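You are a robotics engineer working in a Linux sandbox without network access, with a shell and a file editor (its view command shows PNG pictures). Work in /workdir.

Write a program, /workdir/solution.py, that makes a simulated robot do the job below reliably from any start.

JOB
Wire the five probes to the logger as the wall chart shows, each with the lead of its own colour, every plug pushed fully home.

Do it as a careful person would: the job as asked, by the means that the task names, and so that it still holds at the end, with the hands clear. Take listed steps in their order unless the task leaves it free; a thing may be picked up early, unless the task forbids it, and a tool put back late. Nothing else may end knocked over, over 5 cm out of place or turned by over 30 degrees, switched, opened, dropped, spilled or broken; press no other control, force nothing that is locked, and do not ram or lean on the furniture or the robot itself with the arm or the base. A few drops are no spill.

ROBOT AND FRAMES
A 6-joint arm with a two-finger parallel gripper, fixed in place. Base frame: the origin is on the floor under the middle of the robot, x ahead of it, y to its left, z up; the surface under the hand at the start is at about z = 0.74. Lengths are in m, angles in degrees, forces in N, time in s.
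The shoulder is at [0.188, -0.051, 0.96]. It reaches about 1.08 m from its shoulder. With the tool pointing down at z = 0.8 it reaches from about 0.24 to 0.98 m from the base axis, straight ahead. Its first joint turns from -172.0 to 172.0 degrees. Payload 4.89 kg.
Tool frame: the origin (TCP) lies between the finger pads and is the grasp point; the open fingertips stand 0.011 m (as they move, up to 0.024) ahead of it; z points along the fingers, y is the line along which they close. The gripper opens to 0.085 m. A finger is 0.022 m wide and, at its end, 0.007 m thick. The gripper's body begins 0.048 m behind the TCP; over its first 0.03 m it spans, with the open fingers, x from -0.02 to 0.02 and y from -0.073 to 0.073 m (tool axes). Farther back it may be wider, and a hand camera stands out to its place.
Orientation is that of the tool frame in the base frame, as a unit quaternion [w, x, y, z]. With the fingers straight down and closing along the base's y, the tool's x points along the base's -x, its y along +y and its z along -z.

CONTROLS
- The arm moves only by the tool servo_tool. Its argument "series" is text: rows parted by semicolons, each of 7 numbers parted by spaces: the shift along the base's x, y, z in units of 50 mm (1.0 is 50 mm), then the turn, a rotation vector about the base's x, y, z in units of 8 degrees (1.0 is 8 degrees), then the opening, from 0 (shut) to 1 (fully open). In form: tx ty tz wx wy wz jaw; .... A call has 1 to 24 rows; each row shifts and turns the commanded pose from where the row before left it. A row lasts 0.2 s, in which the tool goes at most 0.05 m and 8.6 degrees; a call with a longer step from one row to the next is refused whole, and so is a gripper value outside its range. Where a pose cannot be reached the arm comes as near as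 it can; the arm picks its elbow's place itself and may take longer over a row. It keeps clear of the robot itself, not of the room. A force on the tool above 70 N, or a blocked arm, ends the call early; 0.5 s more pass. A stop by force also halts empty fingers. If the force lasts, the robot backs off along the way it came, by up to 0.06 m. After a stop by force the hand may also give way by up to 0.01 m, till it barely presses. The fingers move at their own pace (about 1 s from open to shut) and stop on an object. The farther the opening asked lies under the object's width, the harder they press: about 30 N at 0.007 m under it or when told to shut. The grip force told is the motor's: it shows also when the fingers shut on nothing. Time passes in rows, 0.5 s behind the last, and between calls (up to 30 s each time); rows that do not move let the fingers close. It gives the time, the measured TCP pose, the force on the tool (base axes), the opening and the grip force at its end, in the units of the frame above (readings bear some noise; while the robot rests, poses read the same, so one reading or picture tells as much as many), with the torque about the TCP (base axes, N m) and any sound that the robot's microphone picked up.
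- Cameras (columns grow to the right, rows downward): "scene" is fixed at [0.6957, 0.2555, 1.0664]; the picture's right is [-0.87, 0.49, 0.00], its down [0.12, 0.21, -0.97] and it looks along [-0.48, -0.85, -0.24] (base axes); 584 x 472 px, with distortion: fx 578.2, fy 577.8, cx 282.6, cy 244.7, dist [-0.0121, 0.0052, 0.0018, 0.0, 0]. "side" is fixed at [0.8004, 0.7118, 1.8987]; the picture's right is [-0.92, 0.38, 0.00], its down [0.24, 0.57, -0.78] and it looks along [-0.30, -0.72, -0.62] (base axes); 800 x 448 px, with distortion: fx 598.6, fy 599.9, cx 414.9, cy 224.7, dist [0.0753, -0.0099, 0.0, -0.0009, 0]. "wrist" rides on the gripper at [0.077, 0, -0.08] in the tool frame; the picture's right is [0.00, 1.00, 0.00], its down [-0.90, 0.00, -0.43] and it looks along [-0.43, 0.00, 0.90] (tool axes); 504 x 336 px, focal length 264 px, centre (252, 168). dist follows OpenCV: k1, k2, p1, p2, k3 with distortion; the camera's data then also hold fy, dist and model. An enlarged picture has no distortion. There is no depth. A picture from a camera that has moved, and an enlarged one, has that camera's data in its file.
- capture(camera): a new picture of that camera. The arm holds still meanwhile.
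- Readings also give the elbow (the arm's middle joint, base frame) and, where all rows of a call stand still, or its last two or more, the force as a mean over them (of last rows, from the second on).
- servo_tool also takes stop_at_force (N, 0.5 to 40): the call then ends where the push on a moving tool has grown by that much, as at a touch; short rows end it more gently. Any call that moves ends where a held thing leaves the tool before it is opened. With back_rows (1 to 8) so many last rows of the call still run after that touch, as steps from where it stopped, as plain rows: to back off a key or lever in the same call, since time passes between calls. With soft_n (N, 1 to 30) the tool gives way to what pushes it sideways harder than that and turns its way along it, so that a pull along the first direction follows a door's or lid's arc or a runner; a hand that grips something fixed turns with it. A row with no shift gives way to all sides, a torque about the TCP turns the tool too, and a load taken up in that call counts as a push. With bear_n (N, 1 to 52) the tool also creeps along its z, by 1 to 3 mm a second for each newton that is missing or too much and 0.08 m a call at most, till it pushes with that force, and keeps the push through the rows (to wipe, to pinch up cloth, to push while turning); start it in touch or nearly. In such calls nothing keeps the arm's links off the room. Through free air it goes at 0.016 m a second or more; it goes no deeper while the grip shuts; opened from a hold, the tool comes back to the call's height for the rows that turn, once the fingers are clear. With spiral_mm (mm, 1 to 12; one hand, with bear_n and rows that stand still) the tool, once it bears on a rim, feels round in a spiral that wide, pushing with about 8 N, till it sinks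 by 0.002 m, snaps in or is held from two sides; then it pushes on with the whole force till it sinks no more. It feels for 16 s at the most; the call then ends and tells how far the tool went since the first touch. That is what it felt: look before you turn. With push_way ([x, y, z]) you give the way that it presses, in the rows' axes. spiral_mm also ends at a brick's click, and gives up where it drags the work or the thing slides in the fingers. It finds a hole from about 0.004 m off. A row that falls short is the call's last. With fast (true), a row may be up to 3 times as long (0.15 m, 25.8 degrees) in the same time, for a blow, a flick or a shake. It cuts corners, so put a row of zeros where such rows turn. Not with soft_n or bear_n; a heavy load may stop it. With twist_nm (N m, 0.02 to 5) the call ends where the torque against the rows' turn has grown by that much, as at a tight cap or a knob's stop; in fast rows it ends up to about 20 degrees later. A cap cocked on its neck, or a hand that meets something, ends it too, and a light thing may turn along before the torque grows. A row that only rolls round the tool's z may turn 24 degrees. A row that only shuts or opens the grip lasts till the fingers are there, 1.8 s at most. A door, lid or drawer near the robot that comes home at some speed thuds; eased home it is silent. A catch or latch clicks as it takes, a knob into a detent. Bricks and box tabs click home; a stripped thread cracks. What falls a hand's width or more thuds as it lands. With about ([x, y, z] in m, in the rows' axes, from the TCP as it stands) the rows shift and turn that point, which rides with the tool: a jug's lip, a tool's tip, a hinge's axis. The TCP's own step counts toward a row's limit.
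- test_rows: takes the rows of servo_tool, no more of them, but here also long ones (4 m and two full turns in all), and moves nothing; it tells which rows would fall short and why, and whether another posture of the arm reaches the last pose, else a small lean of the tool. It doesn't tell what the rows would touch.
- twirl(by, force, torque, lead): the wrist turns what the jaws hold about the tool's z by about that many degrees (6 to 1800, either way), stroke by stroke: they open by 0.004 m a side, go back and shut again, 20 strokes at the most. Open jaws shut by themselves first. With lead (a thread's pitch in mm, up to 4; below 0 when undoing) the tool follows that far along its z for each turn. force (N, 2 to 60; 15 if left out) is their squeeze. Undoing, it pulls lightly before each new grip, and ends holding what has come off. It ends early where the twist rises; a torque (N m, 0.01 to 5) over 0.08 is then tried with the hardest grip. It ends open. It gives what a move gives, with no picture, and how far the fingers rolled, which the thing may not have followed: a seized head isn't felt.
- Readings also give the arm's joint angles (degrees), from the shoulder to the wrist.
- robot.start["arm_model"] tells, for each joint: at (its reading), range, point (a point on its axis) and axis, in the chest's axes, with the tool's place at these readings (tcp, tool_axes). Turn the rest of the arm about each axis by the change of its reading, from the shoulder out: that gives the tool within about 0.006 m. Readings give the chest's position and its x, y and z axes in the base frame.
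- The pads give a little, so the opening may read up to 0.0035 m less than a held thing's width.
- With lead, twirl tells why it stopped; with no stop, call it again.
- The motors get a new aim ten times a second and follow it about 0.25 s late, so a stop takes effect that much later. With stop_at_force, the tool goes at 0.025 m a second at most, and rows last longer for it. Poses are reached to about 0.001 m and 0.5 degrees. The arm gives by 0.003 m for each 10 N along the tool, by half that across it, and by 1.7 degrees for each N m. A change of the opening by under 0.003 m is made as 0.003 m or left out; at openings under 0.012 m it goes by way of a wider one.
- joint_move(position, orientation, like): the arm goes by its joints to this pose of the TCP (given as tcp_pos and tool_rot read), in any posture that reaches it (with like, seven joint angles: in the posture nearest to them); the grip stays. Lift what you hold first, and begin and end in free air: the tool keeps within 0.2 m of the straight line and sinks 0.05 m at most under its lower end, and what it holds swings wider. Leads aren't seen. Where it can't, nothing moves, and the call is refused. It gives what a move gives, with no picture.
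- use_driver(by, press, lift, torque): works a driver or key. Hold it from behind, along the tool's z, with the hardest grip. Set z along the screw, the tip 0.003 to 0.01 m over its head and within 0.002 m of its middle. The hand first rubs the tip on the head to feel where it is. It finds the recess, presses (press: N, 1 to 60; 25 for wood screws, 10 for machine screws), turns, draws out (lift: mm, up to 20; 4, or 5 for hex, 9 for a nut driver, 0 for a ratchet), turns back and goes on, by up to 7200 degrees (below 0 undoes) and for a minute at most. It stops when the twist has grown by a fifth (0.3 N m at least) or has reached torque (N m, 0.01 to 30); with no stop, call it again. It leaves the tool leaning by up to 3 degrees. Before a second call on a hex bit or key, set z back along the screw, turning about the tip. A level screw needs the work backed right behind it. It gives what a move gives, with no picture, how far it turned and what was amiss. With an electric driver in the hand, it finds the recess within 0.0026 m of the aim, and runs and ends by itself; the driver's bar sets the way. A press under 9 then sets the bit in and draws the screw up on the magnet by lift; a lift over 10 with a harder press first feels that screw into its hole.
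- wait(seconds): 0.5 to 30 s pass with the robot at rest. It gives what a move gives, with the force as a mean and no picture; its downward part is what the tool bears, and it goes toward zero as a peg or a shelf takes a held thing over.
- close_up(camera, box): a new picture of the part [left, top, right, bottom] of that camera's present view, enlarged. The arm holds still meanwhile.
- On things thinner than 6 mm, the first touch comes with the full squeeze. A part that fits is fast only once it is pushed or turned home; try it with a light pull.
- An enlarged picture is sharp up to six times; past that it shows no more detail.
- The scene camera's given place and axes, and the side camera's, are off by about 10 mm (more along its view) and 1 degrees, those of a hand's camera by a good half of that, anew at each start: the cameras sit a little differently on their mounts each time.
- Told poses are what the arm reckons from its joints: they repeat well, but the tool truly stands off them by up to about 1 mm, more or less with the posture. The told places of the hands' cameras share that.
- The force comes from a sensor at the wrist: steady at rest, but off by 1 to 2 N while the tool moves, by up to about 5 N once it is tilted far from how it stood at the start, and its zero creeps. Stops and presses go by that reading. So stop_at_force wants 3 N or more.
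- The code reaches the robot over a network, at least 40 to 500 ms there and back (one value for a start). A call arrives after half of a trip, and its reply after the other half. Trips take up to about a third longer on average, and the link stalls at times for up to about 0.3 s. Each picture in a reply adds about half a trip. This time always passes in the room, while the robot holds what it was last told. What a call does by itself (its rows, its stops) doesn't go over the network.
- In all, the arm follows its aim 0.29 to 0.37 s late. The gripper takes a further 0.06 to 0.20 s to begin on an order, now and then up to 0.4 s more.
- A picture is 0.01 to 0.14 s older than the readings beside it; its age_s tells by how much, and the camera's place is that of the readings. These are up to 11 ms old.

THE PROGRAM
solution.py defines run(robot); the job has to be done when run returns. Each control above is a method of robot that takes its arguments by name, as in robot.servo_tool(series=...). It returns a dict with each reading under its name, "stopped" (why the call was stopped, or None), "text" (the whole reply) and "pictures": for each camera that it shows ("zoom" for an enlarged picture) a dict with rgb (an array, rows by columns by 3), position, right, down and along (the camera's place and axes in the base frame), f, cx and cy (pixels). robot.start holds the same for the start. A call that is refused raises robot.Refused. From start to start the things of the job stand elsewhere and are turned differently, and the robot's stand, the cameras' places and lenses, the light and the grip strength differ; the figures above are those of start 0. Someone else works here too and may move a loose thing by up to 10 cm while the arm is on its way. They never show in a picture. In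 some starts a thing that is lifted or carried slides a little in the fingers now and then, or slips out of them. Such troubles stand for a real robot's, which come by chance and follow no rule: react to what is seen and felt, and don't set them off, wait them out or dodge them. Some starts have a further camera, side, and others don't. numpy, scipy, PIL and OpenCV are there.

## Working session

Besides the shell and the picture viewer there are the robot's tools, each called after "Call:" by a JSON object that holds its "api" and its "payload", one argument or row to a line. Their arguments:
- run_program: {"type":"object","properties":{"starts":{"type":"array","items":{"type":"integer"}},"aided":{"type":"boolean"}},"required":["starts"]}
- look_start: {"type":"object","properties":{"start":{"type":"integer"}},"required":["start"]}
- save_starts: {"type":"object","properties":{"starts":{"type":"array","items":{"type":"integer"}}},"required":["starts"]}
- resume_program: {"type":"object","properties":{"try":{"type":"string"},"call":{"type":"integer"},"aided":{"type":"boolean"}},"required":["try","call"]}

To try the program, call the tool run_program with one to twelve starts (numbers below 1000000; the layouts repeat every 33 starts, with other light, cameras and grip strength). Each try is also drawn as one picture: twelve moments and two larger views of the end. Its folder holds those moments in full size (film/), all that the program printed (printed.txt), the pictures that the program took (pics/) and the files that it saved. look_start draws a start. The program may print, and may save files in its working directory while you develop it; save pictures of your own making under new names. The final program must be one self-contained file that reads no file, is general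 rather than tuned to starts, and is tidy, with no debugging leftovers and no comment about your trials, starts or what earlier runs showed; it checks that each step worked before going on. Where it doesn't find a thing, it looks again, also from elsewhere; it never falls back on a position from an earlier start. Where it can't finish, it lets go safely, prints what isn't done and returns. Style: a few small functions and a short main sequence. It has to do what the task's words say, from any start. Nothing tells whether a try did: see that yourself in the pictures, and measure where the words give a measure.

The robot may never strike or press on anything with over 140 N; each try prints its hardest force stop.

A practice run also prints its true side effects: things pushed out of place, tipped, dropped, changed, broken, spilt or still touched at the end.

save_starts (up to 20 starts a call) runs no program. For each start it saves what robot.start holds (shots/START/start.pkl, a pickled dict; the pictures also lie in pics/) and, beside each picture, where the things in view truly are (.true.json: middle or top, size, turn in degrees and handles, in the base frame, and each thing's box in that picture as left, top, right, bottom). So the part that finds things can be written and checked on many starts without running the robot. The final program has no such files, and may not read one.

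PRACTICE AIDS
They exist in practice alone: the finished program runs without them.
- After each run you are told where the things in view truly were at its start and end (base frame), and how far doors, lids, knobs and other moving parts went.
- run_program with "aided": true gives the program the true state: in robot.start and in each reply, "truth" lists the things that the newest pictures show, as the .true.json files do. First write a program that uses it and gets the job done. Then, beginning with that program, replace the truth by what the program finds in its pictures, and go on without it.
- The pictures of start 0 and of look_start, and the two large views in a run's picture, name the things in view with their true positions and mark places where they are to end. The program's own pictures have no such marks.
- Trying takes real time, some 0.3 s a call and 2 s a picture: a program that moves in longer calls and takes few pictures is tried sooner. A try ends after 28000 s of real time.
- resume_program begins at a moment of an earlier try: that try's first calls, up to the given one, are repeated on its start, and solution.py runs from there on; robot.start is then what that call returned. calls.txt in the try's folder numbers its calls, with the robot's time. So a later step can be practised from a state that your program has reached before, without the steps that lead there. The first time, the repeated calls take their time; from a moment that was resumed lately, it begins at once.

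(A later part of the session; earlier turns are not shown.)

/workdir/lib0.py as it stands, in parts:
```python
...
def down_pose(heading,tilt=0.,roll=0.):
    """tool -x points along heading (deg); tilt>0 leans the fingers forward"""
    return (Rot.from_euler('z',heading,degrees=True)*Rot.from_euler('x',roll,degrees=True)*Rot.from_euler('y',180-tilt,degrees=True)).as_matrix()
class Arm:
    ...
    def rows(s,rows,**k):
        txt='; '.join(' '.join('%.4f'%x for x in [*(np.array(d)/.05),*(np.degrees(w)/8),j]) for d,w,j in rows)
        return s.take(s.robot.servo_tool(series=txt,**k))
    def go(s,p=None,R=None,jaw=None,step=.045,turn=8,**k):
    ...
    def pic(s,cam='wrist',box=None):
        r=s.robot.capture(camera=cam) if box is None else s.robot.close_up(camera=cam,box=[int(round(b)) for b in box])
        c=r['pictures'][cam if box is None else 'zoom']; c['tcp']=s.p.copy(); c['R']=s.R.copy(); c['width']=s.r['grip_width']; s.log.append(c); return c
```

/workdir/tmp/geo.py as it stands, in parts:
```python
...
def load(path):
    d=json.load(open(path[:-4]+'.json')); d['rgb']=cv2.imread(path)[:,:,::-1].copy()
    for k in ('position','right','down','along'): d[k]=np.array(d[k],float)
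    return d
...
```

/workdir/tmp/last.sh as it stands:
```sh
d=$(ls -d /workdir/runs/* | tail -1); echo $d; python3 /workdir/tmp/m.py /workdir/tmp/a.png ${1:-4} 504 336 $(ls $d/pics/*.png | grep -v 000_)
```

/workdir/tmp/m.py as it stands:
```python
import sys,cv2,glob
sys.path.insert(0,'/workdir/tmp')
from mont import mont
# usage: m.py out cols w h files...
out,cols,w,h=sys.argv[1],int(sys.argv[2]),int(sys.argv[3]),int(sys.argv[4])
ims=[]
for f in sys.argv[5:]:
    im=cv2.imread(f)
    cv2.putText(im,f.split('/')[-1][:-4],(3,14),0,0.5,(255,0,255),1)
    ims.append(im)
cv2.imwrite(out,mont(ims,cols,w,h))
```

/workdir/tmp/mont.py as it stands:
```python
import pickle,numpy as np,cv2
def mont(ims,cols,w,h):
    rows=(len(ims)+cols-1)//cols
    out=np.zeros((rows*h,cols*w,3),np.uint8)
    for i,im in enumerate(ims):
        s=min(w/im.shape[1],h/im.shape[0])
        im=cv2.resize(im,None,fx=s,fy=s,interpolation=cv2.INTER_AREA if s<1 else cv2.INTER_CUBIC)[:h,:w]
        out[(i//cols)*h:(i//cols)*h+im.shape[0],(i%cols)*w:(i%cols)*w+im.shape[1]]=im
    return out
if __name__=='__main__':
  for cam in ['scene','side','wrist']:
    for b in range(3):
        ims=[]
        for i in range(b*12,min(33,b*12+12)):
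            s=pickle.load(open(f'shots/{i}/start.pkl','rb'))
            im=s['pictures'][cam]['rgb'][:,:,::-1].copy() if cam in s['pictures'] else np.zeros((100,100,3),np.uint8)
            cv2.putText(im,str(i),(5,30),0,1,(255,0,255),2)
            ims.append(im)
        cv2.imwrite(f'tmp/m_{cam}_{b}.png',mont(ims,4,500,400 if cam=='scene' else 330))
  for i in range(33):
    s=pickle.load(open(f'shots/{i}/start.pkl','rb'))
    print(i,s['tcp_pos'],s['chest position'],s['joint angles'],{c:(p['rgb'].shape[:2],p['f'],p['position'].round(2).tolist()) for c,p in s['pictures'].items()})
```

View /workdir/tmp/a.png

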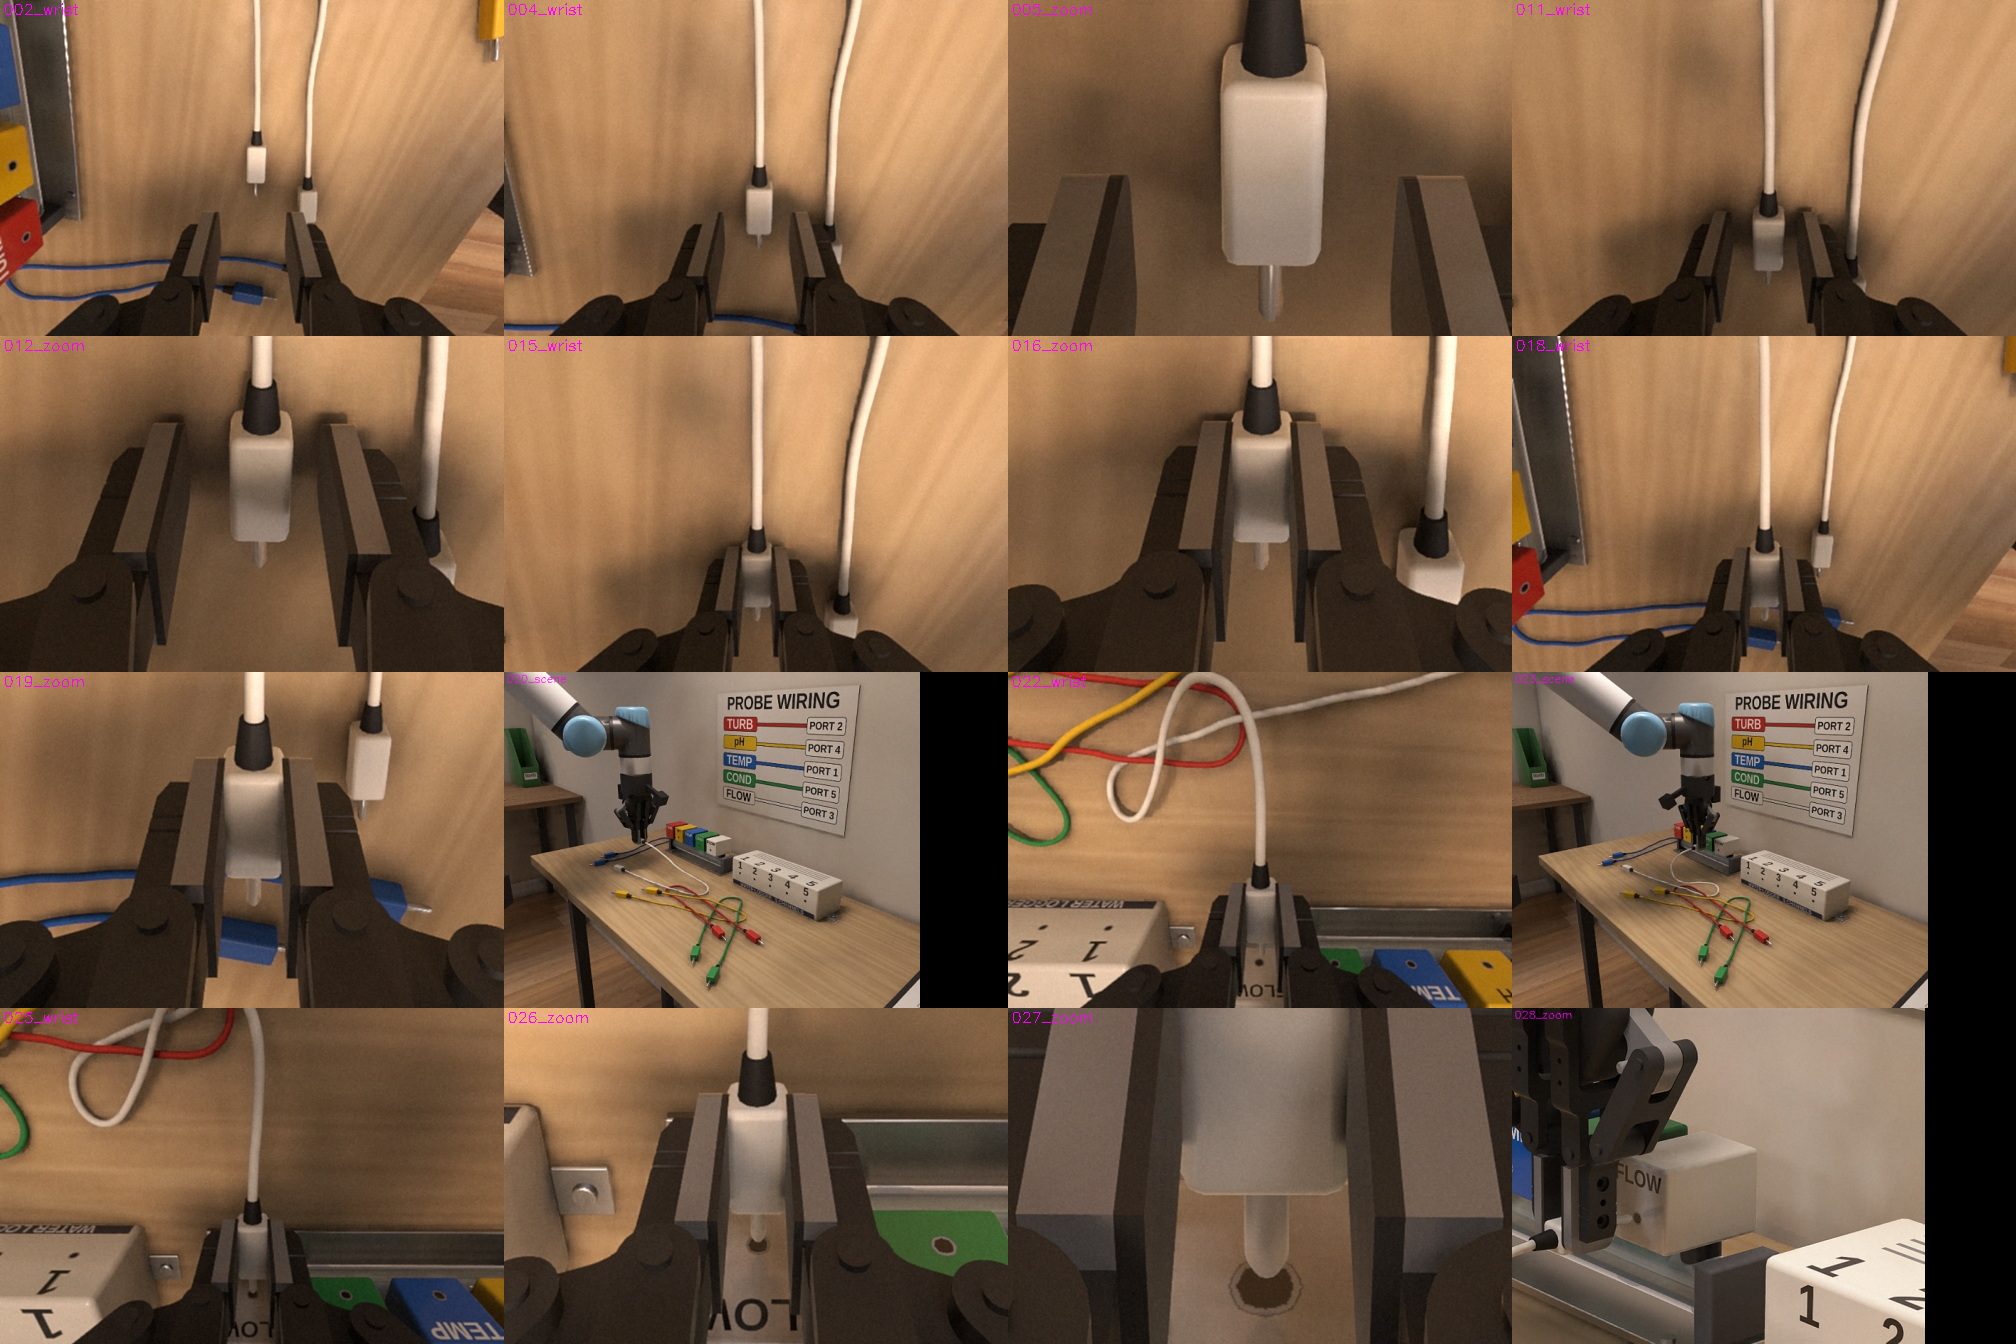

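```bash
cd /workdir; cat lib0.py > solution.py; cat >> solution.py <<'E'
def hd(h): return np.array([np.cos(np.radians(h)),np.sin(np.radians(h)),0])
def run(robot):
    robot.start=robot.wait(seconds=.5)
    a=Arm(robot); a.jaw=0
    H=-44.91; n=hd(H); S=np.array([0.3592,-0.6237,0.8013]); t=np.cross(Z,n)
    B=np.array([n,t,Z])
    def sh(tag): print(tag,(B@(a.p-S)*1e3).round(1),(B@a.F).round(1),(B@a.r['moment']).round(2),a.r['stopped'],a.r['text'].split('\n')[13:],a.r['grip_width'])
    sh('start')
    for i in range(24):
        a.rows([(n*.001,0*Z,0),(0*Z,0*Z,0),(0*Z,0*Z,0)]); sh(i)
        if i%4==3: a.pic('wrist',[210,240,294,296])
        if a.F@n<-28: break
    a.pic('wrist',[189,168,315,336]); a.pic('scene',[280,210,340,260])
    for i in range(14):
        a.rows([(-n*.001,0*Z,0),(0*Z,0*Z,0),(0*Z,0*Z,0)]); sh(i)
    a.pic('wrist',[210,240,294,296])
E
```

```text
(no output)
```

Call:
{"api": "resume_program", "payload": {
  "try": "runs/006_start13",
  "call": 26,
  "aided": true
}}

```text
start 13: the program ran to its end; ended at 73 s after 48 calls; force stops 0; side effects: white lead b is still touched; picture: runs/007_start13/film.png
truly, at the start (base frame, m): red lead middle [0.174, -0.614, 0.746]; red plug middle [0.055, -0.731, 0.747], turned 41.0 degrees; red plug middle [0.064, -0.669, 0.747], turned 35.0 degrees; yellow lead middle [0.167, -0.61, 0.744]; yellow plug middle [0.202, -0.445, 0.746], turned 49.0 degrees; yellow plug middle [0.227, -0.506, 0.747], turned -106.0 degrees; blue lead middle [0.53, -0.407, 0.743]; blue plug middle [0.383, -0.325, 0.746], turned 141.0 degrees; blue plug middle [0.443, -0.331, 0.746], turned 110.0 degrees; green lead middle [0.108, -0.674, 0.744]; green plug middle [-0.06, -0.671, 0.746],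 turned -142.0 degrees; green plug middle [-0.006, -0.637, 0.746], turned -81.0 degrees; white lead middle [0.284, -0.536, 0.743]; white plug middle [0.353, -0.389, 0.746], turned 174.0 degrees; white plug middle [0.367, -0.439, 0.746], turned 47.0 degrees
truly, at the end (base frame, m): red lead middle [0.174, -0.614, 0.746]; red plug middle [0.055, -0.731, 0.747], turned 41.0 degrees; red plug middle [0.064, -0.669, 0.747], turned 35.0 degrees; yellow lead middle [0.167, -0.61, 0.744]; yellow plug middle [0.202, -0.445, 0.746], turned 47.0 degrees; yellow plug middle [0.227, -0.506, 0.747], turned -106.0 degrees; blue lead middle [0.53, -0.407, 0.743]; blue plug middle [0.383, -0.325, 0.746], turned 141.0 degrees; blue plug middle [0.443, -0.331, 0.746], turned 110.0 degrees; green lead middle [0.108, -0.674, 0.744]; green plug middle [-0.06, -0.671, 0.746], turned -140.0 degrees; green plug middle [-0.006, -0.637, 0.746], turned -83.0 degrees; white lead middle [0.271, -0.547, 0.757]; white plug middle [0.352, -0.389, 0.746], turned -20.0 degrees; white plug middle [0.346, -0.61, 0.801], turned -88.0 degrees
.0129
5 [-28.2  -0.   19.9] [-1.   0.  -2.1] [-0.04  0.01 -0.04] None [] 0.0129
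6 [-27.4  -0.2  19.9] [-1.5  0.6 -2.7] [-0.08  0.07 -0.01] None [] 0.0129
7 [-27.   -0.1  19.9] [-3.8  0.6 -2.2] [-0.13  0.06 -0.03] None [] 0.0129
8 [-26.2   0.1  20. ] [-4.6  0.9 -2.1] [-0.13  0.11 -0.02] None [] 0.0129
9 [-25.7   0.   20. ] [-5.9  2.2 -1.8] [-0.08  0.12  0.02] None [] 0.0129
10 [-23.5   0.   19.8] [-2.7  0.4 -3. ] [-0.11  0.1  -0.05] None [] 0.0129
11 [-23.1   0.   19.8] [-4.7  0.4 -2.4] [-0.07  0.06 -0.04] None [] 0.0129
12 [-22.8   0.1  19.8] [-5.1  0.3 -2.4] [-0.05  0.09 -0.04] None [] 0.0129
13 [-22.1   0.2  19.9] [-7.9  0.2 -1.5] [-0.04  0.17 -0.02] None [] 0.0129
14 [-21.8   0.2  20. ] [-9.1  0.2 -1.5] [-0.04  0.19 -0.03] None [] 0.0129
15 [-21.4  -0.1  20.1] [-11.3   1.6  -0.9] [0.   0.17 0.01] None [] 0.0129
16 [-20.9  -0.   20.2] [-13.3   0.2  -0.9] [-0.04  0.2  -0.03] None [] 0.0129
17 [-20.2   0.   20. ] [-15.8   1.5   1.6] [0.   0.18 0.02] None [] 0.0129
18 [-17.5   0.1  20. ] [-8.3  0.2 -1.7] [-0.05  0.15 -0.03] None ['heard: snap'] 0.0129
19 [-16.5  -0.   20. ] [-9.6  1.7 -1.9] [-0.03  0.11  0.01] None [] 0.0129
20 [-16.5   0.   20.1] [-10.5   0.5  -2. ] [-0.05  0.13 -0.01] None [] 0.0129
21 [-16.4   0.   20.1] [-14.9  -0.   -1.1] [-0.01  0.18 -0.01] None [] 0.0129
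22 [-16.4   0.   20.2] [-17.6   1.5  -0.6] [0.01 0.19 0.01] None [] 0.0129
23 [-16.3  -0.   20.2] [-22.7   2.1   1.9] [-0.04  0.2   0.02] None [] 0.0129
0 [-16.4  -0.1  20.1] [-18.5   2.    1.3] [0.01 0.15 0.01] None [] 0.0129
1 [-16.4   0.   20.1] [-15.2   0.2  -1.5] [-0.04  0.14 -0.01] None [] 0.0129
2 [-16.5  -0.   20.1] [-13.3   2.   -1.7] [-0.03  0.14  0.01] None [] 0.0129
3 [-16.5  -0.   20. ] [-11.    0.5  -2.2] [-0.05  0.09 -0.02] None [] 0.0129
4 [-16.5   0.   20. ] [-6.1  0.3 -2.8] [-0.08  0.06 -0.03] None [] 0.0129
5 [-16.6  -0.   19.9] [-0.8  0.4 -3.4] [-0.08  0.02 -0.03] None [] 0.0129
6 [-16.6  -0.   19.9] [-0.6  0.2 -3.4] [-0.06  0.01 -0.02] None [] 0.0129
7 [-16.7   0.   19.8] [ 4.   0.2 -3.9] [-0.06 -0.07 -0.03] None [] 0.0129
8 [-16.8   0.1  19.8] [ 6.6 -1.4 -4.7] [-0.07 -0.08 -0.07] None [] 0.0129
9 [-18.    0.   19.6] [ 7.6 -0.8 -4.6] [-0.07 -0.08 -0.05] None [] 0.0129
10 [-18.   -0.   19.6] [ 8.   0.3 -4.5] [-0.04 -0.05 -0.01] None [] 0.0129
11 [-18.8   0.3  19.6] [ 7.9 -0.7 -5. ] [-0.07 -0.04 -0.06] None [] 0.0129
12 [-22.8   0.   20. ] [ 2.3 -1.  -3.9] [-0.03  0.1  -0.04] None [] 0.0129
13 [-23.7   0.1  19.7] [ 2.9 -0.1 -3.3] [-0.04  0.08 -0.03] None [] 0.0129
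```

```bash
cd /workdir; bash tmp/last.sh; cat $(ls -d runs/* | tail -1)/printed.txt
```

```text
/workdir/runs/007_start13
start [-33.8   0.1  20.4] [-0.4  0.4  0.2] [-0.06 -0.06 -0.01] None [] 0.0133
0 [-32.4   0.2  20.5] [-0.4  0.4  0.2] [-0.05 -0.05 -0.01] None [] 0.0133
1 [-32.4   0.2  20.4] [-0.4  0.5  0.4] [-0.06 -0.05 -0.01] None [] 0.0133
2 [-30.9   0.3  20.3] [-0.3  0.4  0.3] [-0.06 -0.03 -0.01] None [] 0.0129
3 [-30.3  -0.4  20.5] [0.  0.4 0.4] [-0.05 -0.02  0.  ] None [] 0.0129
4 [-28.9  -0.   20.2] [-0.8  0.4 -0.5] [-0.02 -0.02 -0.01] None [] 0.0129
5 [-28.2  -0.   19.9] [-1.   0.  -2.1] [-0.04  0.01 -0.04] None [] 0.0129
6 [-27.4  -0.2  19.9] [-1.5  0.6 -2.7] [-0.08  0.07 -0.01] None [] 0.0129
7 [-27.   -0.1  19.9] [-3.8  0.6 -2.2] [-0.13  0.06 -0.03] None [] 0.0129
8 [-26.2   0.1  20. ] [-4.6  0.9 -2.1] [-0.13  0.11 -0.02] None [] 0.0129
9 [-25.7   0.   20. ] [-5.9  2.2 -1.8] [-0.08  0.12  0.02] None [] 0.0129
10 [-23.5   0.   19.8] [-2.7  0.4 -3. ] [-0.11  0.1  -0.05] None [] 0.0129
11 [-23.1   0.   19.8] [-4.7  0.4 -2.4] [-0.07  0.06 -0.04] None [] 0.0129
12 [-22.8   0.1  19.8] [-5.1  0.3 -2.4] [-0.05  0.09 -0.04] None [] 0.0129
13 [-22.1   0.2  19.9] [-7.9  0.2 -1.5] [-0.04  0.17 -0.02] None [] 0.0129
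14 [-21.8   0.2  20. ] [-9.1  0.2 -1.5] [-0.04  0.19 -0.03] None [] 0.0129
15 [-21.4  -0.1  20.1] [-11.3   1.6  -0.9] [0.   0.17 0.01] None [] 0.0129
16 [-20.9  -0.   20.2] [-13.3   0.2  -0.9] [-0.04  0.2  -0.03] None [] 0.0129
17 [-20.2   0.   20. ] [-15.8   1.5   1.6] [0.   0.18 0.02] None [] 0.0129
18 [-17.5   0.1  20. ] [-8.3  0.2 -1.7] [-0.05  0.15 -0.03] None ['heard: snap'] 0.0129
19 [-16.5  -0.   20. ] [-9.6  1.7 -1.9] [-0.03  0.11  0.01] None [] 0.0129
20 [-16.5   0.   20.1] [-10.5   0.5  -2. ] [-0.05  0.13 -0.01] None [] 0.0129
21 [-16.4   0.   20.1] [-14.9  -0.   -1.1] [-0.01  0.18 -0.01] None [] 0.0129
22 [-16.4   0.   20.2] [-17.6   1.5  -0.6] [0.01 0.19 0.01] None [] 0.0129
23 [-16.3  -0.   20.2] [-22.7   2.1   1.9] [-0.04  0.2   0.02] None [] 0.0129
0 [-16.4  -0.1  20.1] [-18.5   2.    1.3] [0.01 0.15 0.01] None [] 0.0129
1 [-16.4   0.   20.1] [-15.2   0.2  -1.5] [-0.04  0.14 -0.01] None [] 0.0129
2 [-16.5  -0.   20.1] [-13.3   2.   -1.7] [-0.03  0.14  0.01] None [] 0.0129
3 [-16.5  -0.   20. ] [-11.    0.5  -2.2] [-0.05  0.09 -0.02] None [] 0.0129
4 [-16.5   0.   20. ] [-6.1  0.3 -2.8] [-0.08  0.06 -0.03] None [] 0.0129
5 [-16.6  -0.   19.9] [-0.8  0.4 -3.4] [-0.08  0.02 -0.03] None [] 0.0129
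6 [-16.6  -0.   19.9] [-0.6  0.2 -3.4] [-0.06  0.01 -0.02] None [] 0.0129
7 [-16.7   0.   19.8] [ 4.   0.2 -3.9] [-0.06 -0.07 -0.03] None [] 0.0129
8 [-16.8   0.1  19.8] [ 6.6 -1.4 -4.7] [-0.07 -0.08 -0.07] None [] 0.0129
9 [-18.    0.   19.6] [ 7.6 -0.8 -4.6] [-0.07 -0.08 -0.05] None [] 0.0129
10 [-18.   -0.   19.6] [ 8.   0.3 -4.5] [-0.04 -0.05 -0.01] None [] 0.0129
11 [-18.8   0.3  19.6] [ 7.9 -0.7 -5. ] [-0.07 -0.04 -0.06] None [] 0.0129
12 [-22.8   0.   20. ] [ 2.3 -1.  -3.9] [-0.03  0.1  -0.04] None [] 0.0129
13 [-23.7   0.1  19.7] [ 2.9 -0.1 -3.3] [-0.04  0.08 -0.03] None [] 0.0129
```

View /workdir/tmp/a.png

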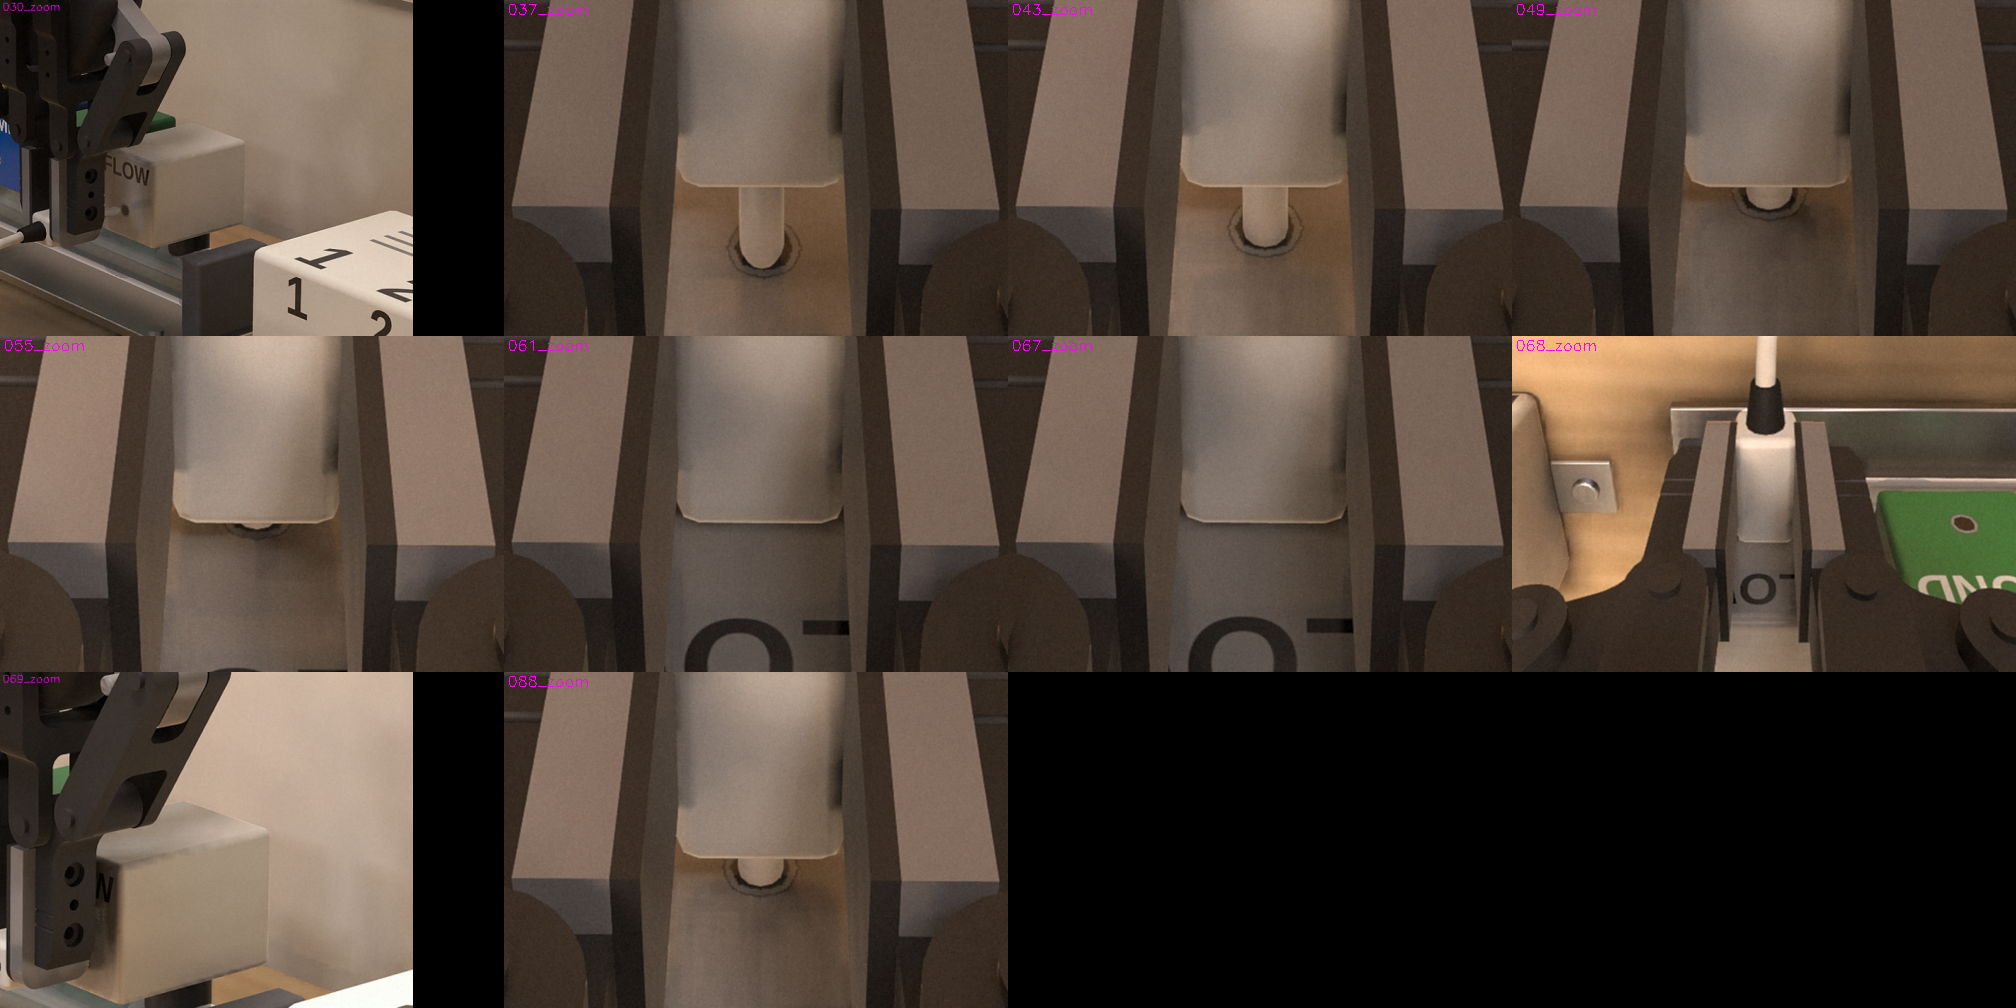

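```bash
cd /workdir; cat lib0.py > solution.py; cat >> solution.py <<'E'
def hd(h): return np.array([np.cos(np.radians(h)),np.sin(np.radians(h)),0])
def run(robot):
    robot.start=robot.wait(seconds=.5)
    a=Arm(robot); a.jaw=0
    H=-44.91; n=hd(H); S=np.array([0.3592,-0.6237,0.8013]); t=np.cross(Z,n)
    B=np.array([n,t,Z])
    def sh(tag): print(tag,a.r['time_s'],(B@(a.p-S)*1e3).round(1),(B@a.F).round(1),(B@a.r['moment']).round(2),(a.r['stopped'] or '')[:30],[x[:200] for x in a.r['text'].split('\n')[13:]],a.r['grip_width'])
    sh('start'); R=down_pose(H)
    for dy,dz in ((0,0),(1,0),(0,1),(0,-1),(1.7,0),(0,1.7),(0,-1.7),(2.5,0),(0,2.5),(0,-2.5)):
        q=S+t*dy*1e-3+Z*(.0198+dz*1e-3)
        a.go(q-n*.036,R); a.go(q-n*.036,R); sh(('pre',dy,dz))
        a.rows([(n*.002,0*Z,0)]*6,stop_at_force=10); sh('in')
        if not a.r['stopped']:
            a.rows([(n*.002,0*Z,0)]*8,stop_at_force=22); sh('push')
        a.pic('wrist',[200,200,304,300])
        a.rows([(-n*.005,0*Z,0)]*5); sh('out')
    q=S+t*.003+Z*(.0198+.002)
    a.go(q-n*.033,R); a.go(q-n*.033,R); sh('pre')
    a.rows([(0*Z,0*Z,0)]*3,bear_n=22,spiral_mm=5,push_way=n.tolist()); sh('spiral'); print(a.r['text'])
    a.pic('wrist',[200,200,304,300])
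    a.go(jaw=.3); sh('open')
    a.pic('wrist',[200,200,304,300])
    a.go(a.p+Z*.05-n*.01); sh('up'); a.pic(); a.pic('scene',[280,210,340,260])
E
```

```text
(no output)
```

Call:
{"api": "resume_program", "payload": {
  "try": "runs/006_start13",
  "call": 26,
  "aided": true
}}

```text
start 13: the program ran to its end; ended at 102 s after 65 calls; force stops 0; side effects: none; picture: runs/008_start13/film.png
truly, at the start (base frame, m): red lead middle [0.174, -0.614, 0.746]; red plug middle [0.055, -0.731, 0.747], turned 41.0 degrees; red plug middle [0.064, -0.669, 0.747], turned 35.0 degrees; yellow lead middle [0.167, -0.61, 0.744]; yellow plug middle [0.202, -0.445, 0.746], turned 49.0 degrees; yellow plug middle [0.227, -0.506, 0.747], turned -106.0 degrees; blue lead middle [0.53, -0.407, 0.743]; blue plug middle [0.383, -0.325, 0.746], turned 141.0 degrees; blue plug middle [0.443, -0.331, 0.746], turned 110.0 degrees; green lead middle [0.108, -0.674, 0.744]; green plug middle [-0.06, -0.671, 0.746], turned -142.0 degrees; green plug middle [-0.006, -0.637, 0.746], turned -81.0 degrees; white lead middle [0.284, -0.536, 0.743]; white plug middle [0.353, -0.389, 0.746], turned 174.0 degrees; white plug middle [0.367, -0.439, 0.746], turned 47.0 degrees
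truly, at the end (base frame, m): red lead middle [0.174, -0.614, 0.746]; red plug middle [0.055, -0.731, 0.747], turned 41.0 degrees; red plug middle [0.064, -0.669, 0.747], turned 35.0 degrees; yellow lead middle [0.167, -0.61, 0.744]; yellow plug middle [0.202, -0.445, 0.746], turned 47.0 degrees; yellow plug middle [0.227, -0.506, 0.747], turned -106.0 degrees; blue lead middle [0.53, -0.407, 0.743]; blue plug middle [0.383, -0.325, 0.746], turned 141.0 degrees; blue plug middle [0.443, -0.331, 0.746], turned 110.0 degrees; green lead middle [0.108, -0.674, 0.744]; green plug middle [-0.06, -0.671, 0.746], turned -139.0 degrees; green plug middle [-0.006, -0.637, 0.746], turned -84.0 degrees; white lead middle [0.271, -0.548, 0.756]; white plug middle [0.352, -0.39, 0.746], turned -30.0 degrees; white plug middle [0.348, -0.612, 0.801], turned 11.0 degrees
9
in 62.6 [-26.2  -0.2  19.6] [-5.   0.2 -3.6] [-0.06  0.13 -0.03]  [] 0.0129
push 64.9 [-16.1  -0.1  20. ] [-23.4   1.4  -0.6] [-0.01  0.33 -0.03]  [] 0.0129
out 66.8 [-32.7   0.3  22.3] [ 0.2  0.8 -0.4] [-0.11  0.04 -0.01]  [] 0.0129
('pre', 0, -1.7) 68.7 [-35.7   0.3  17.8] [-0.1  0.6 -0.2] [-0.08 -0.01 -0.03]  [] 0.0129
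in 70.6 [-29.8   0.5  18.6] [-0.4  1.  -0.3] [-0.15 -0.06 -0.02] stopped in row 6: the force on [] 0.0129
out 72.5 [-54.1   0.4  18.2] [ 0.6  0.6 -0.6] [-0.08  0.1  -0.02]  [] 0.0129
('pre', 2.5, 0) 74.4 [-35.7   2.1  20.3] [-0.3  0.6 -0.6] [-0.08 -0.04  0.  ]  [] 0.0129
in 76.3 [-30.2   2.4  20.8] [-1.1  0.4 -0.2] [-0.05 -0.06 -0.01] stopped in row 6: the force on [] 0.0129
out 78.2 [-54.5   2.   20.5] [-0.1  0.4 -0.2] [-0.04 -0.01 -0.02]  [] 0.0129
('pre', 0, 2.5) 80.1 [-35.6  -0.3  23.1] [-0.6  0.8 -0.7] [-0.09 -0.11 -0.01]  [] 0.0129
in 82.0 [-30.5  -0.3  23.3] [-1.1  0.4 -0.4] [-0.04  0.01  0.  ] stopped in row 6: the force on [] 0.0129
out 84.0 [-55.1  -0.5  22.9] [ 0.2  0.5 -0.7] [-0.06  0.03 -0.02]  [] 0.0129
('pre', 0, -2.5) 85.9 [-35.9   0.2  17.4] [-0.4  0.2 -0.4] [-0.   -0.04 -0.02]  [] 0.0129
in 87.8 [-29.9  -0.4  18.1] [-0.8  0.6  0.9] [-0.11 -0.09 -0.02] stopped in row 6: the force on [] 0.0129
out 89.7 [-54.8  -0.1  17.1] [ 0.1  0.1 -0.7] [-0.01  0.    0.  ]  [] 0.0129
pre 91.6 [-32.4   2.6  21.9] [-0.4  0.8 -0.5] [-0.13 -0.06 -0.01]  [] 0.0129
spiral 98.9 [-19.1   0.3  21.3] [-1.2  0.5 -1.5] [-0.1  -0.16  0.01] stopped in row 3: it sank and  ['chest axes: [[1.0, 0.0, 0.0], [0.0, 1.0, 0.0], [0.0, 0.0, 1.0]]', 'stopped in row 3: it sank and bears again, or is held from two sides; the commanded pose is now the measured one'] 0.0129
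time_s: 98.9
tcp_pos: [0.3459, -0.61, 0.8226]
tool_rot: [-0.032, 0.386, 0.922, 0.012]
wrist_force: [-0.5, 1.2, -1.5]
mean force: [-6.77, 7.14, 0.03]
moment: [-0.18, -0.04, 0.01]
grip_width: 0.0129
gripper_force: 38.1
joint angles: [-75.6, 37.3, 0.0, 88.3, 122.2, 92.1, -30.2]
elbow: [0.1309, -0.2482, 1.298]
joints allow a turn about the tool's z of: [200.0, -140.0]
the tool went since the first touch: [0.0068, -0.0093, -0.0008]
chest position: [-0.0001, 0.0001, 0.9601]
chest axes: [[1.0, 0.0, 0.0], [0.0, 1.0, 0.0], [0.0, 0.0, 1.0]]
stopped in row 3: it sank and bears again, or is held from two sides; the commanded pose is now the measured one
open 100.4 [-19.1   0.3  21.3] [-0.3  0.3 -0.9] [-0.06 -0.03  0.  ]  [] 0.0258
up 101.7 [-29.2   0.1  70.5] [ 0.1  0.1 -1.3] [-0.04  0.03 -0.01]  [] 0.0258
```

```bash
cd /workdir; bash tmp/last.sh; cat $(ls -d runs/* | tail -1)/printed.txt
```

```text
/workdir/runs/008_start13
start 20.0 [-33.8   0.1  20.4] [-0.4  0.2 -0.1] [-0.04 -0.06 -0.01]  [] 0.0133
('pre', 0, 0) 21.9 [-36.1  -0.7  20.6] [-0.1  0.8  0. ] [-0.09 -0.02 -0.01]  [] 0.0133
in 23.8 [-26.   -0.2  19.5] [-5.4  1.8 -0.7] [-0.02  0.11  0.04]  [] 0.0129
push 26.4 [-16.3  -0.2  19.9] [-4.2  2.7  1.1] [0.09 0.02 0.01] stopped in row 8: the force on ["stopped in row 8: the force on the tool changed by as much as was asked; the commanded pose now lies on the row's line, as far along as the tool got"] 0.0129
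out 28.3 [-40.9  -0.5  20.3] [0.1 0.7 0.1] [-0.08  0.01 -0.01]  [] 0.0129
('pre', 1, 0) 30.1 [-36.2   1.3  19.4] [ 0.2  0.4 -0.1] [-0.04  0.04  0.  ]  [] 0.0129
in 32.2 [-26.2   0.   19.8] [-5.2 -2.1  1.3] [-0.13  0.01 -0.1 ]  [] 0.0129
push 34.5 [-16.2   0.1  20.1] [-24.5  -1.7   4.3] [-0.06  0.16 -0.05]  [] 0.0129
out 36.5 [-33.5   1.3  19.2] [ 0.4 -0.1 -0.3] [ 0.02  0.04 -0.01]  [] 0.0129
('pre', 0, 1) 38.3 [-35.4   0.3  20.3] [0.2 0.4 0.1] [-0.04  0.01 -0.01]  [] 0.0129
in 40.2 [-25.7  -0.2  20. ] [-6.2  0.9 -0.3] [-0.01  0.04 -0.01]  [] 0.0129
push 42.7 [-16.3   0.2  20. ] [-1.8  1.  -0.5] [-0.07 -0.03  0.  ] stopped in row 8: the force on ["stopped in row 8: the force on the tool changed by as much as was asked; the commanded pose now lies on the row's line, as far along as the tool got"] 0.0129
out 44.7 [-40.6   0.1  20.6] [0.2 0.4 0.1] [-0.03  0.04 -0.02]  [] 0.0129
('pre', 0, -1) 46.8 [-35.9  -0.   19.2] [-0.2  0.2 -0.2] [-0.03 -0.04 -0.03]  [] 0.0129
in 48.7 [-28.9  -0.2  19.3] [-0.8  1.3  2.8] [-0.09 -0.09  0.01] stopped in row 6: the force on [] 0.0129
out 50.6 [-53.4  -0.6  18.7] [ 0.3 -0.1  0.4] [ 0.04  0.04 -0.02]  [] 0.0129
('pre', 1.7, 0) 52.5 [-35.7   1.   20.1] [-0.6  0.8 -0.1] [-0.11 -0.08 -0.02]  [] 0.0129
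in 54.4 [-26.2   0.1  19.8] [-5.6 -1.8  1. ] [-0.16  0.02 -0.09]  [] 0.0129
push 56.8 [-16.1   0.   20. ] [-23.9  -1.7   3.9] [-0.13  0.21 -0.04]  [] 0.0129
out 58.7 [-33.    1.1  19.6] [ 0.3  0.7 -0.3] [-0.08  0.04 -0.01]  [] 0.0129
('pre', 0, 1.7) 60.7 [-36.5  -0.4  21.4] [0.1 0.6 0.1] [-0.08  0.02 -0.02]  [] 0.0129
in 62.6 [-26.2  -0.2  19.6] [-5.   0.2 -3.6] [-0.06  0.13 -0.03]  [] 0.0129
push 64.9 [-16.1  -0.1  20. ] [-23.4   1.4  -0.6] [-0.01  0.33 -0.03]  [] 0.0129
out 66.8 [-32.7   0.3  22.3] [ 0.2  0.8 -0.4] [-0.11  0.04 -0.01]  [] 0.0129
('pre', 0, -1.7) 68.7 [-35.7   0.3  17.8] [-0.1  0.6 -0.2] [-0.08 -0.01 -0.03]  [] 0.0129
in 70.6 [-29.8   0.5  18.6] [-0.4  1.  -0.3] [-0.15 -0.06 -0.02] stopped in row 6: the force on [] 0.0129
out 72.5 [-54.1   0.4  18.2] [ 0.6  0.6 -0.6] [-0.08  0.1  -0.02]  [] 0.0129
('pre', 2.5, 0) 74.4 [-35.7   2.1  20.3] [-0.3  0.6 -0.6] [-0.08 -0.04  0.  ]  [] 0.0129
in 76.3 [-30.2   2.4  20.8] [-1.1  0.4 -0.2] [-0.05 -0.06 -0.01] stopped in row 6: the force on [] 0.0129
out 78.2 [-54.5   2.   20.5] [-0.1  0.4 -0.2] [-0.04 -0.01 -0.02]  [] 0.0129
('pre', 0, 2.5) 80.1 [-35.6  -0.3  23.1] [-0.6  0.8 -0.7] [-0.09 -0.11 -0.01]  [] 0.0129
in 82.0 [-30.5  -0.3  23.3] [-1.1  0.4 -0.4] [-0.04  0.01  0.  ] stopped in row 6: the force on [] 0.0129
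out 84.0 [-55.1  -0.5  22.9] [ 0.2  0.5 -0.7] [-0.06  0.03 -0.02]  [] 0.0129
('pre', 0, -2.5) 85.9 [-35.9   0.2  17.4] [-0.4  0.2 -0.4] [-0.   -0.04 -0.02]  [] 0.0129
in 87.8 [-29.9  -0.4  18.1] [-0.8  0.6  0.9] [-0.11 -0.09 -0.02] stopped in row 6: the force on [] 0.0129
out 89.7 [-54.8  -0.1  17.1] [ 0.1  0.1 -0.7] [-0.01  0.    0.  ]  [] 0.0129
pre 91.6 [-32.4   2.6  21.9] [-0.4  0.8 -0.5] [-0.13 -0.06 -0.01]  [] 0.0129
spiral 98.9 [-19.1   0.3  21.3] [-1.2  0.5 -1.5] [-0.1  -0.16  0.01] stopped in row 3: it sank and  ['chest axes: [[1.0, 0.0, 0.0], [0.0, 1.0, 0.0], [0.0, 0.0, 1.0]]', 'stopped in row 3: it sank and bears again, or is held from two sides; the commanded pose is now the measured one'] 0.0129
time_s: 98.9
tcp_pos: [0.3459, -0.61, 0.8226]
tool_rot: [-0.032, 0.386, 0.922, 0.012]
wrist_force: [-0.5, 1.2, -1.5]
mean force: [-6.77, 7.14, 0.03]
moment: [-0.18, -0.04, 0.01]
grip_width: 0.0129
gripper_force: 38.1
joint angles: [-75.6, 37.3, 0.0, 88.3, 122.2, 92.1, -30.2]
elbow: [0.1309, -0.2482, 1.298]
joints allow a turn about the tool's z of: [200.0, -140.0]
the tool went since the first touch: [0.0068, -0.0093, -0.0008]
chest position: [-0.0001, 0.0001, 0.9601]
chest axes: [[1.0, 0.0, 0.0], [0.0, 1.0, 0.0], [0.0, 0.0, 1.0]]
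stopped in row 3: it sank and bears again, or is held from two sides; the commanded pose is now the measured one
open 100.4 [-19.1   0.3  21.3] [-0.3  0.3 -0.9] [-0.06 -0.03  0.  ]  [] 0.0258
up 101.7 [-29.2   0.1  70.5] [ 0.1  0.1 -1.3] [-0.04  0.03 -0.01]  [] 0.0258
```

View /workdir/tmp/a.png

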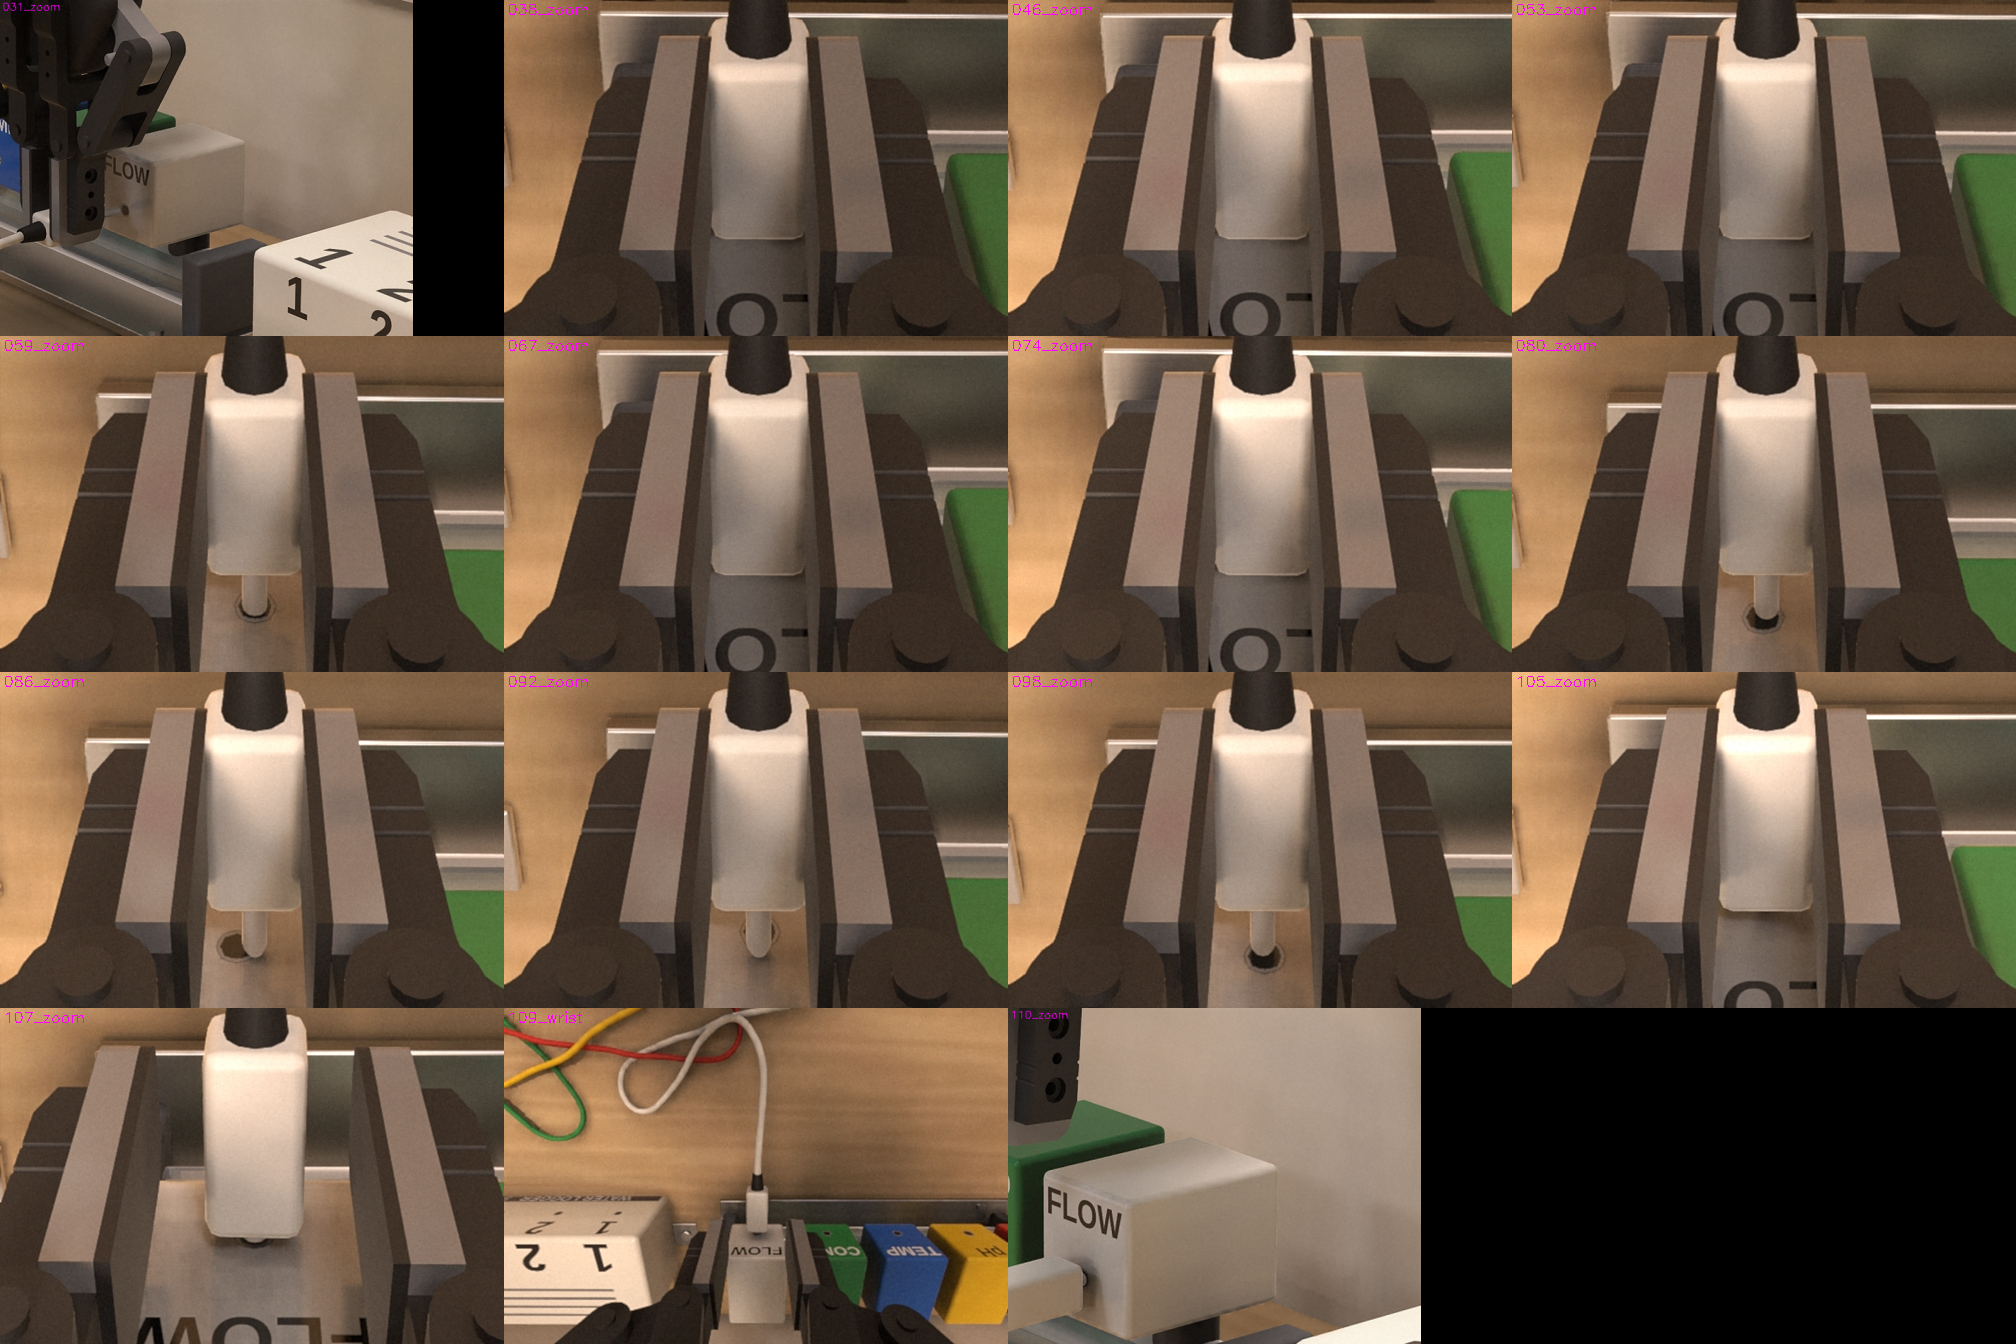

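```bash
cd /workdir; cat > tmp/t4.py <<'E'
import sys,pickle,json; sys.path.insert(0,'tmp')
import numpy as np,cv2
from mont import mont
ims=[]
for cam in ('wrist','scene'):
  for i in range(33):
    s=pickle.load(open(f'shots/{i}/start.pkl','rb'))
    im=cv2.GaussianBlur(s['pictures'][cam]['rgb'].astype(np.float32),(0,0),.8)
    m=im.max(2)>60
    L=np.log(im+8); a=(L[...,0]-L[...,1])[m]; b=(L[...,2]-L[...,1])[m]
    H,_,_=np.histogram2d(b,a,bins=180,range=[[-2.2,1.4],[-1.6,2]])
    H=np.uint8(np.clip(np.log1p(H)*45,0,255)); H=cv2.applyColorMap(H,cv2.COLORMAP_INFERNO)
    H[110,:]//=2;H[110,:]+=60;H[:,80]//=2;H[:,80]+=60
    cv2.putText(H,f'{cam}{i}',(3,14),0,.45,(255,255,255)); ims.append(H)
cv2.imwrite('tmp/a.png',mont(ims,11,182,182))
E
python3 tmp/t4.py
```

```text
(no output)
```

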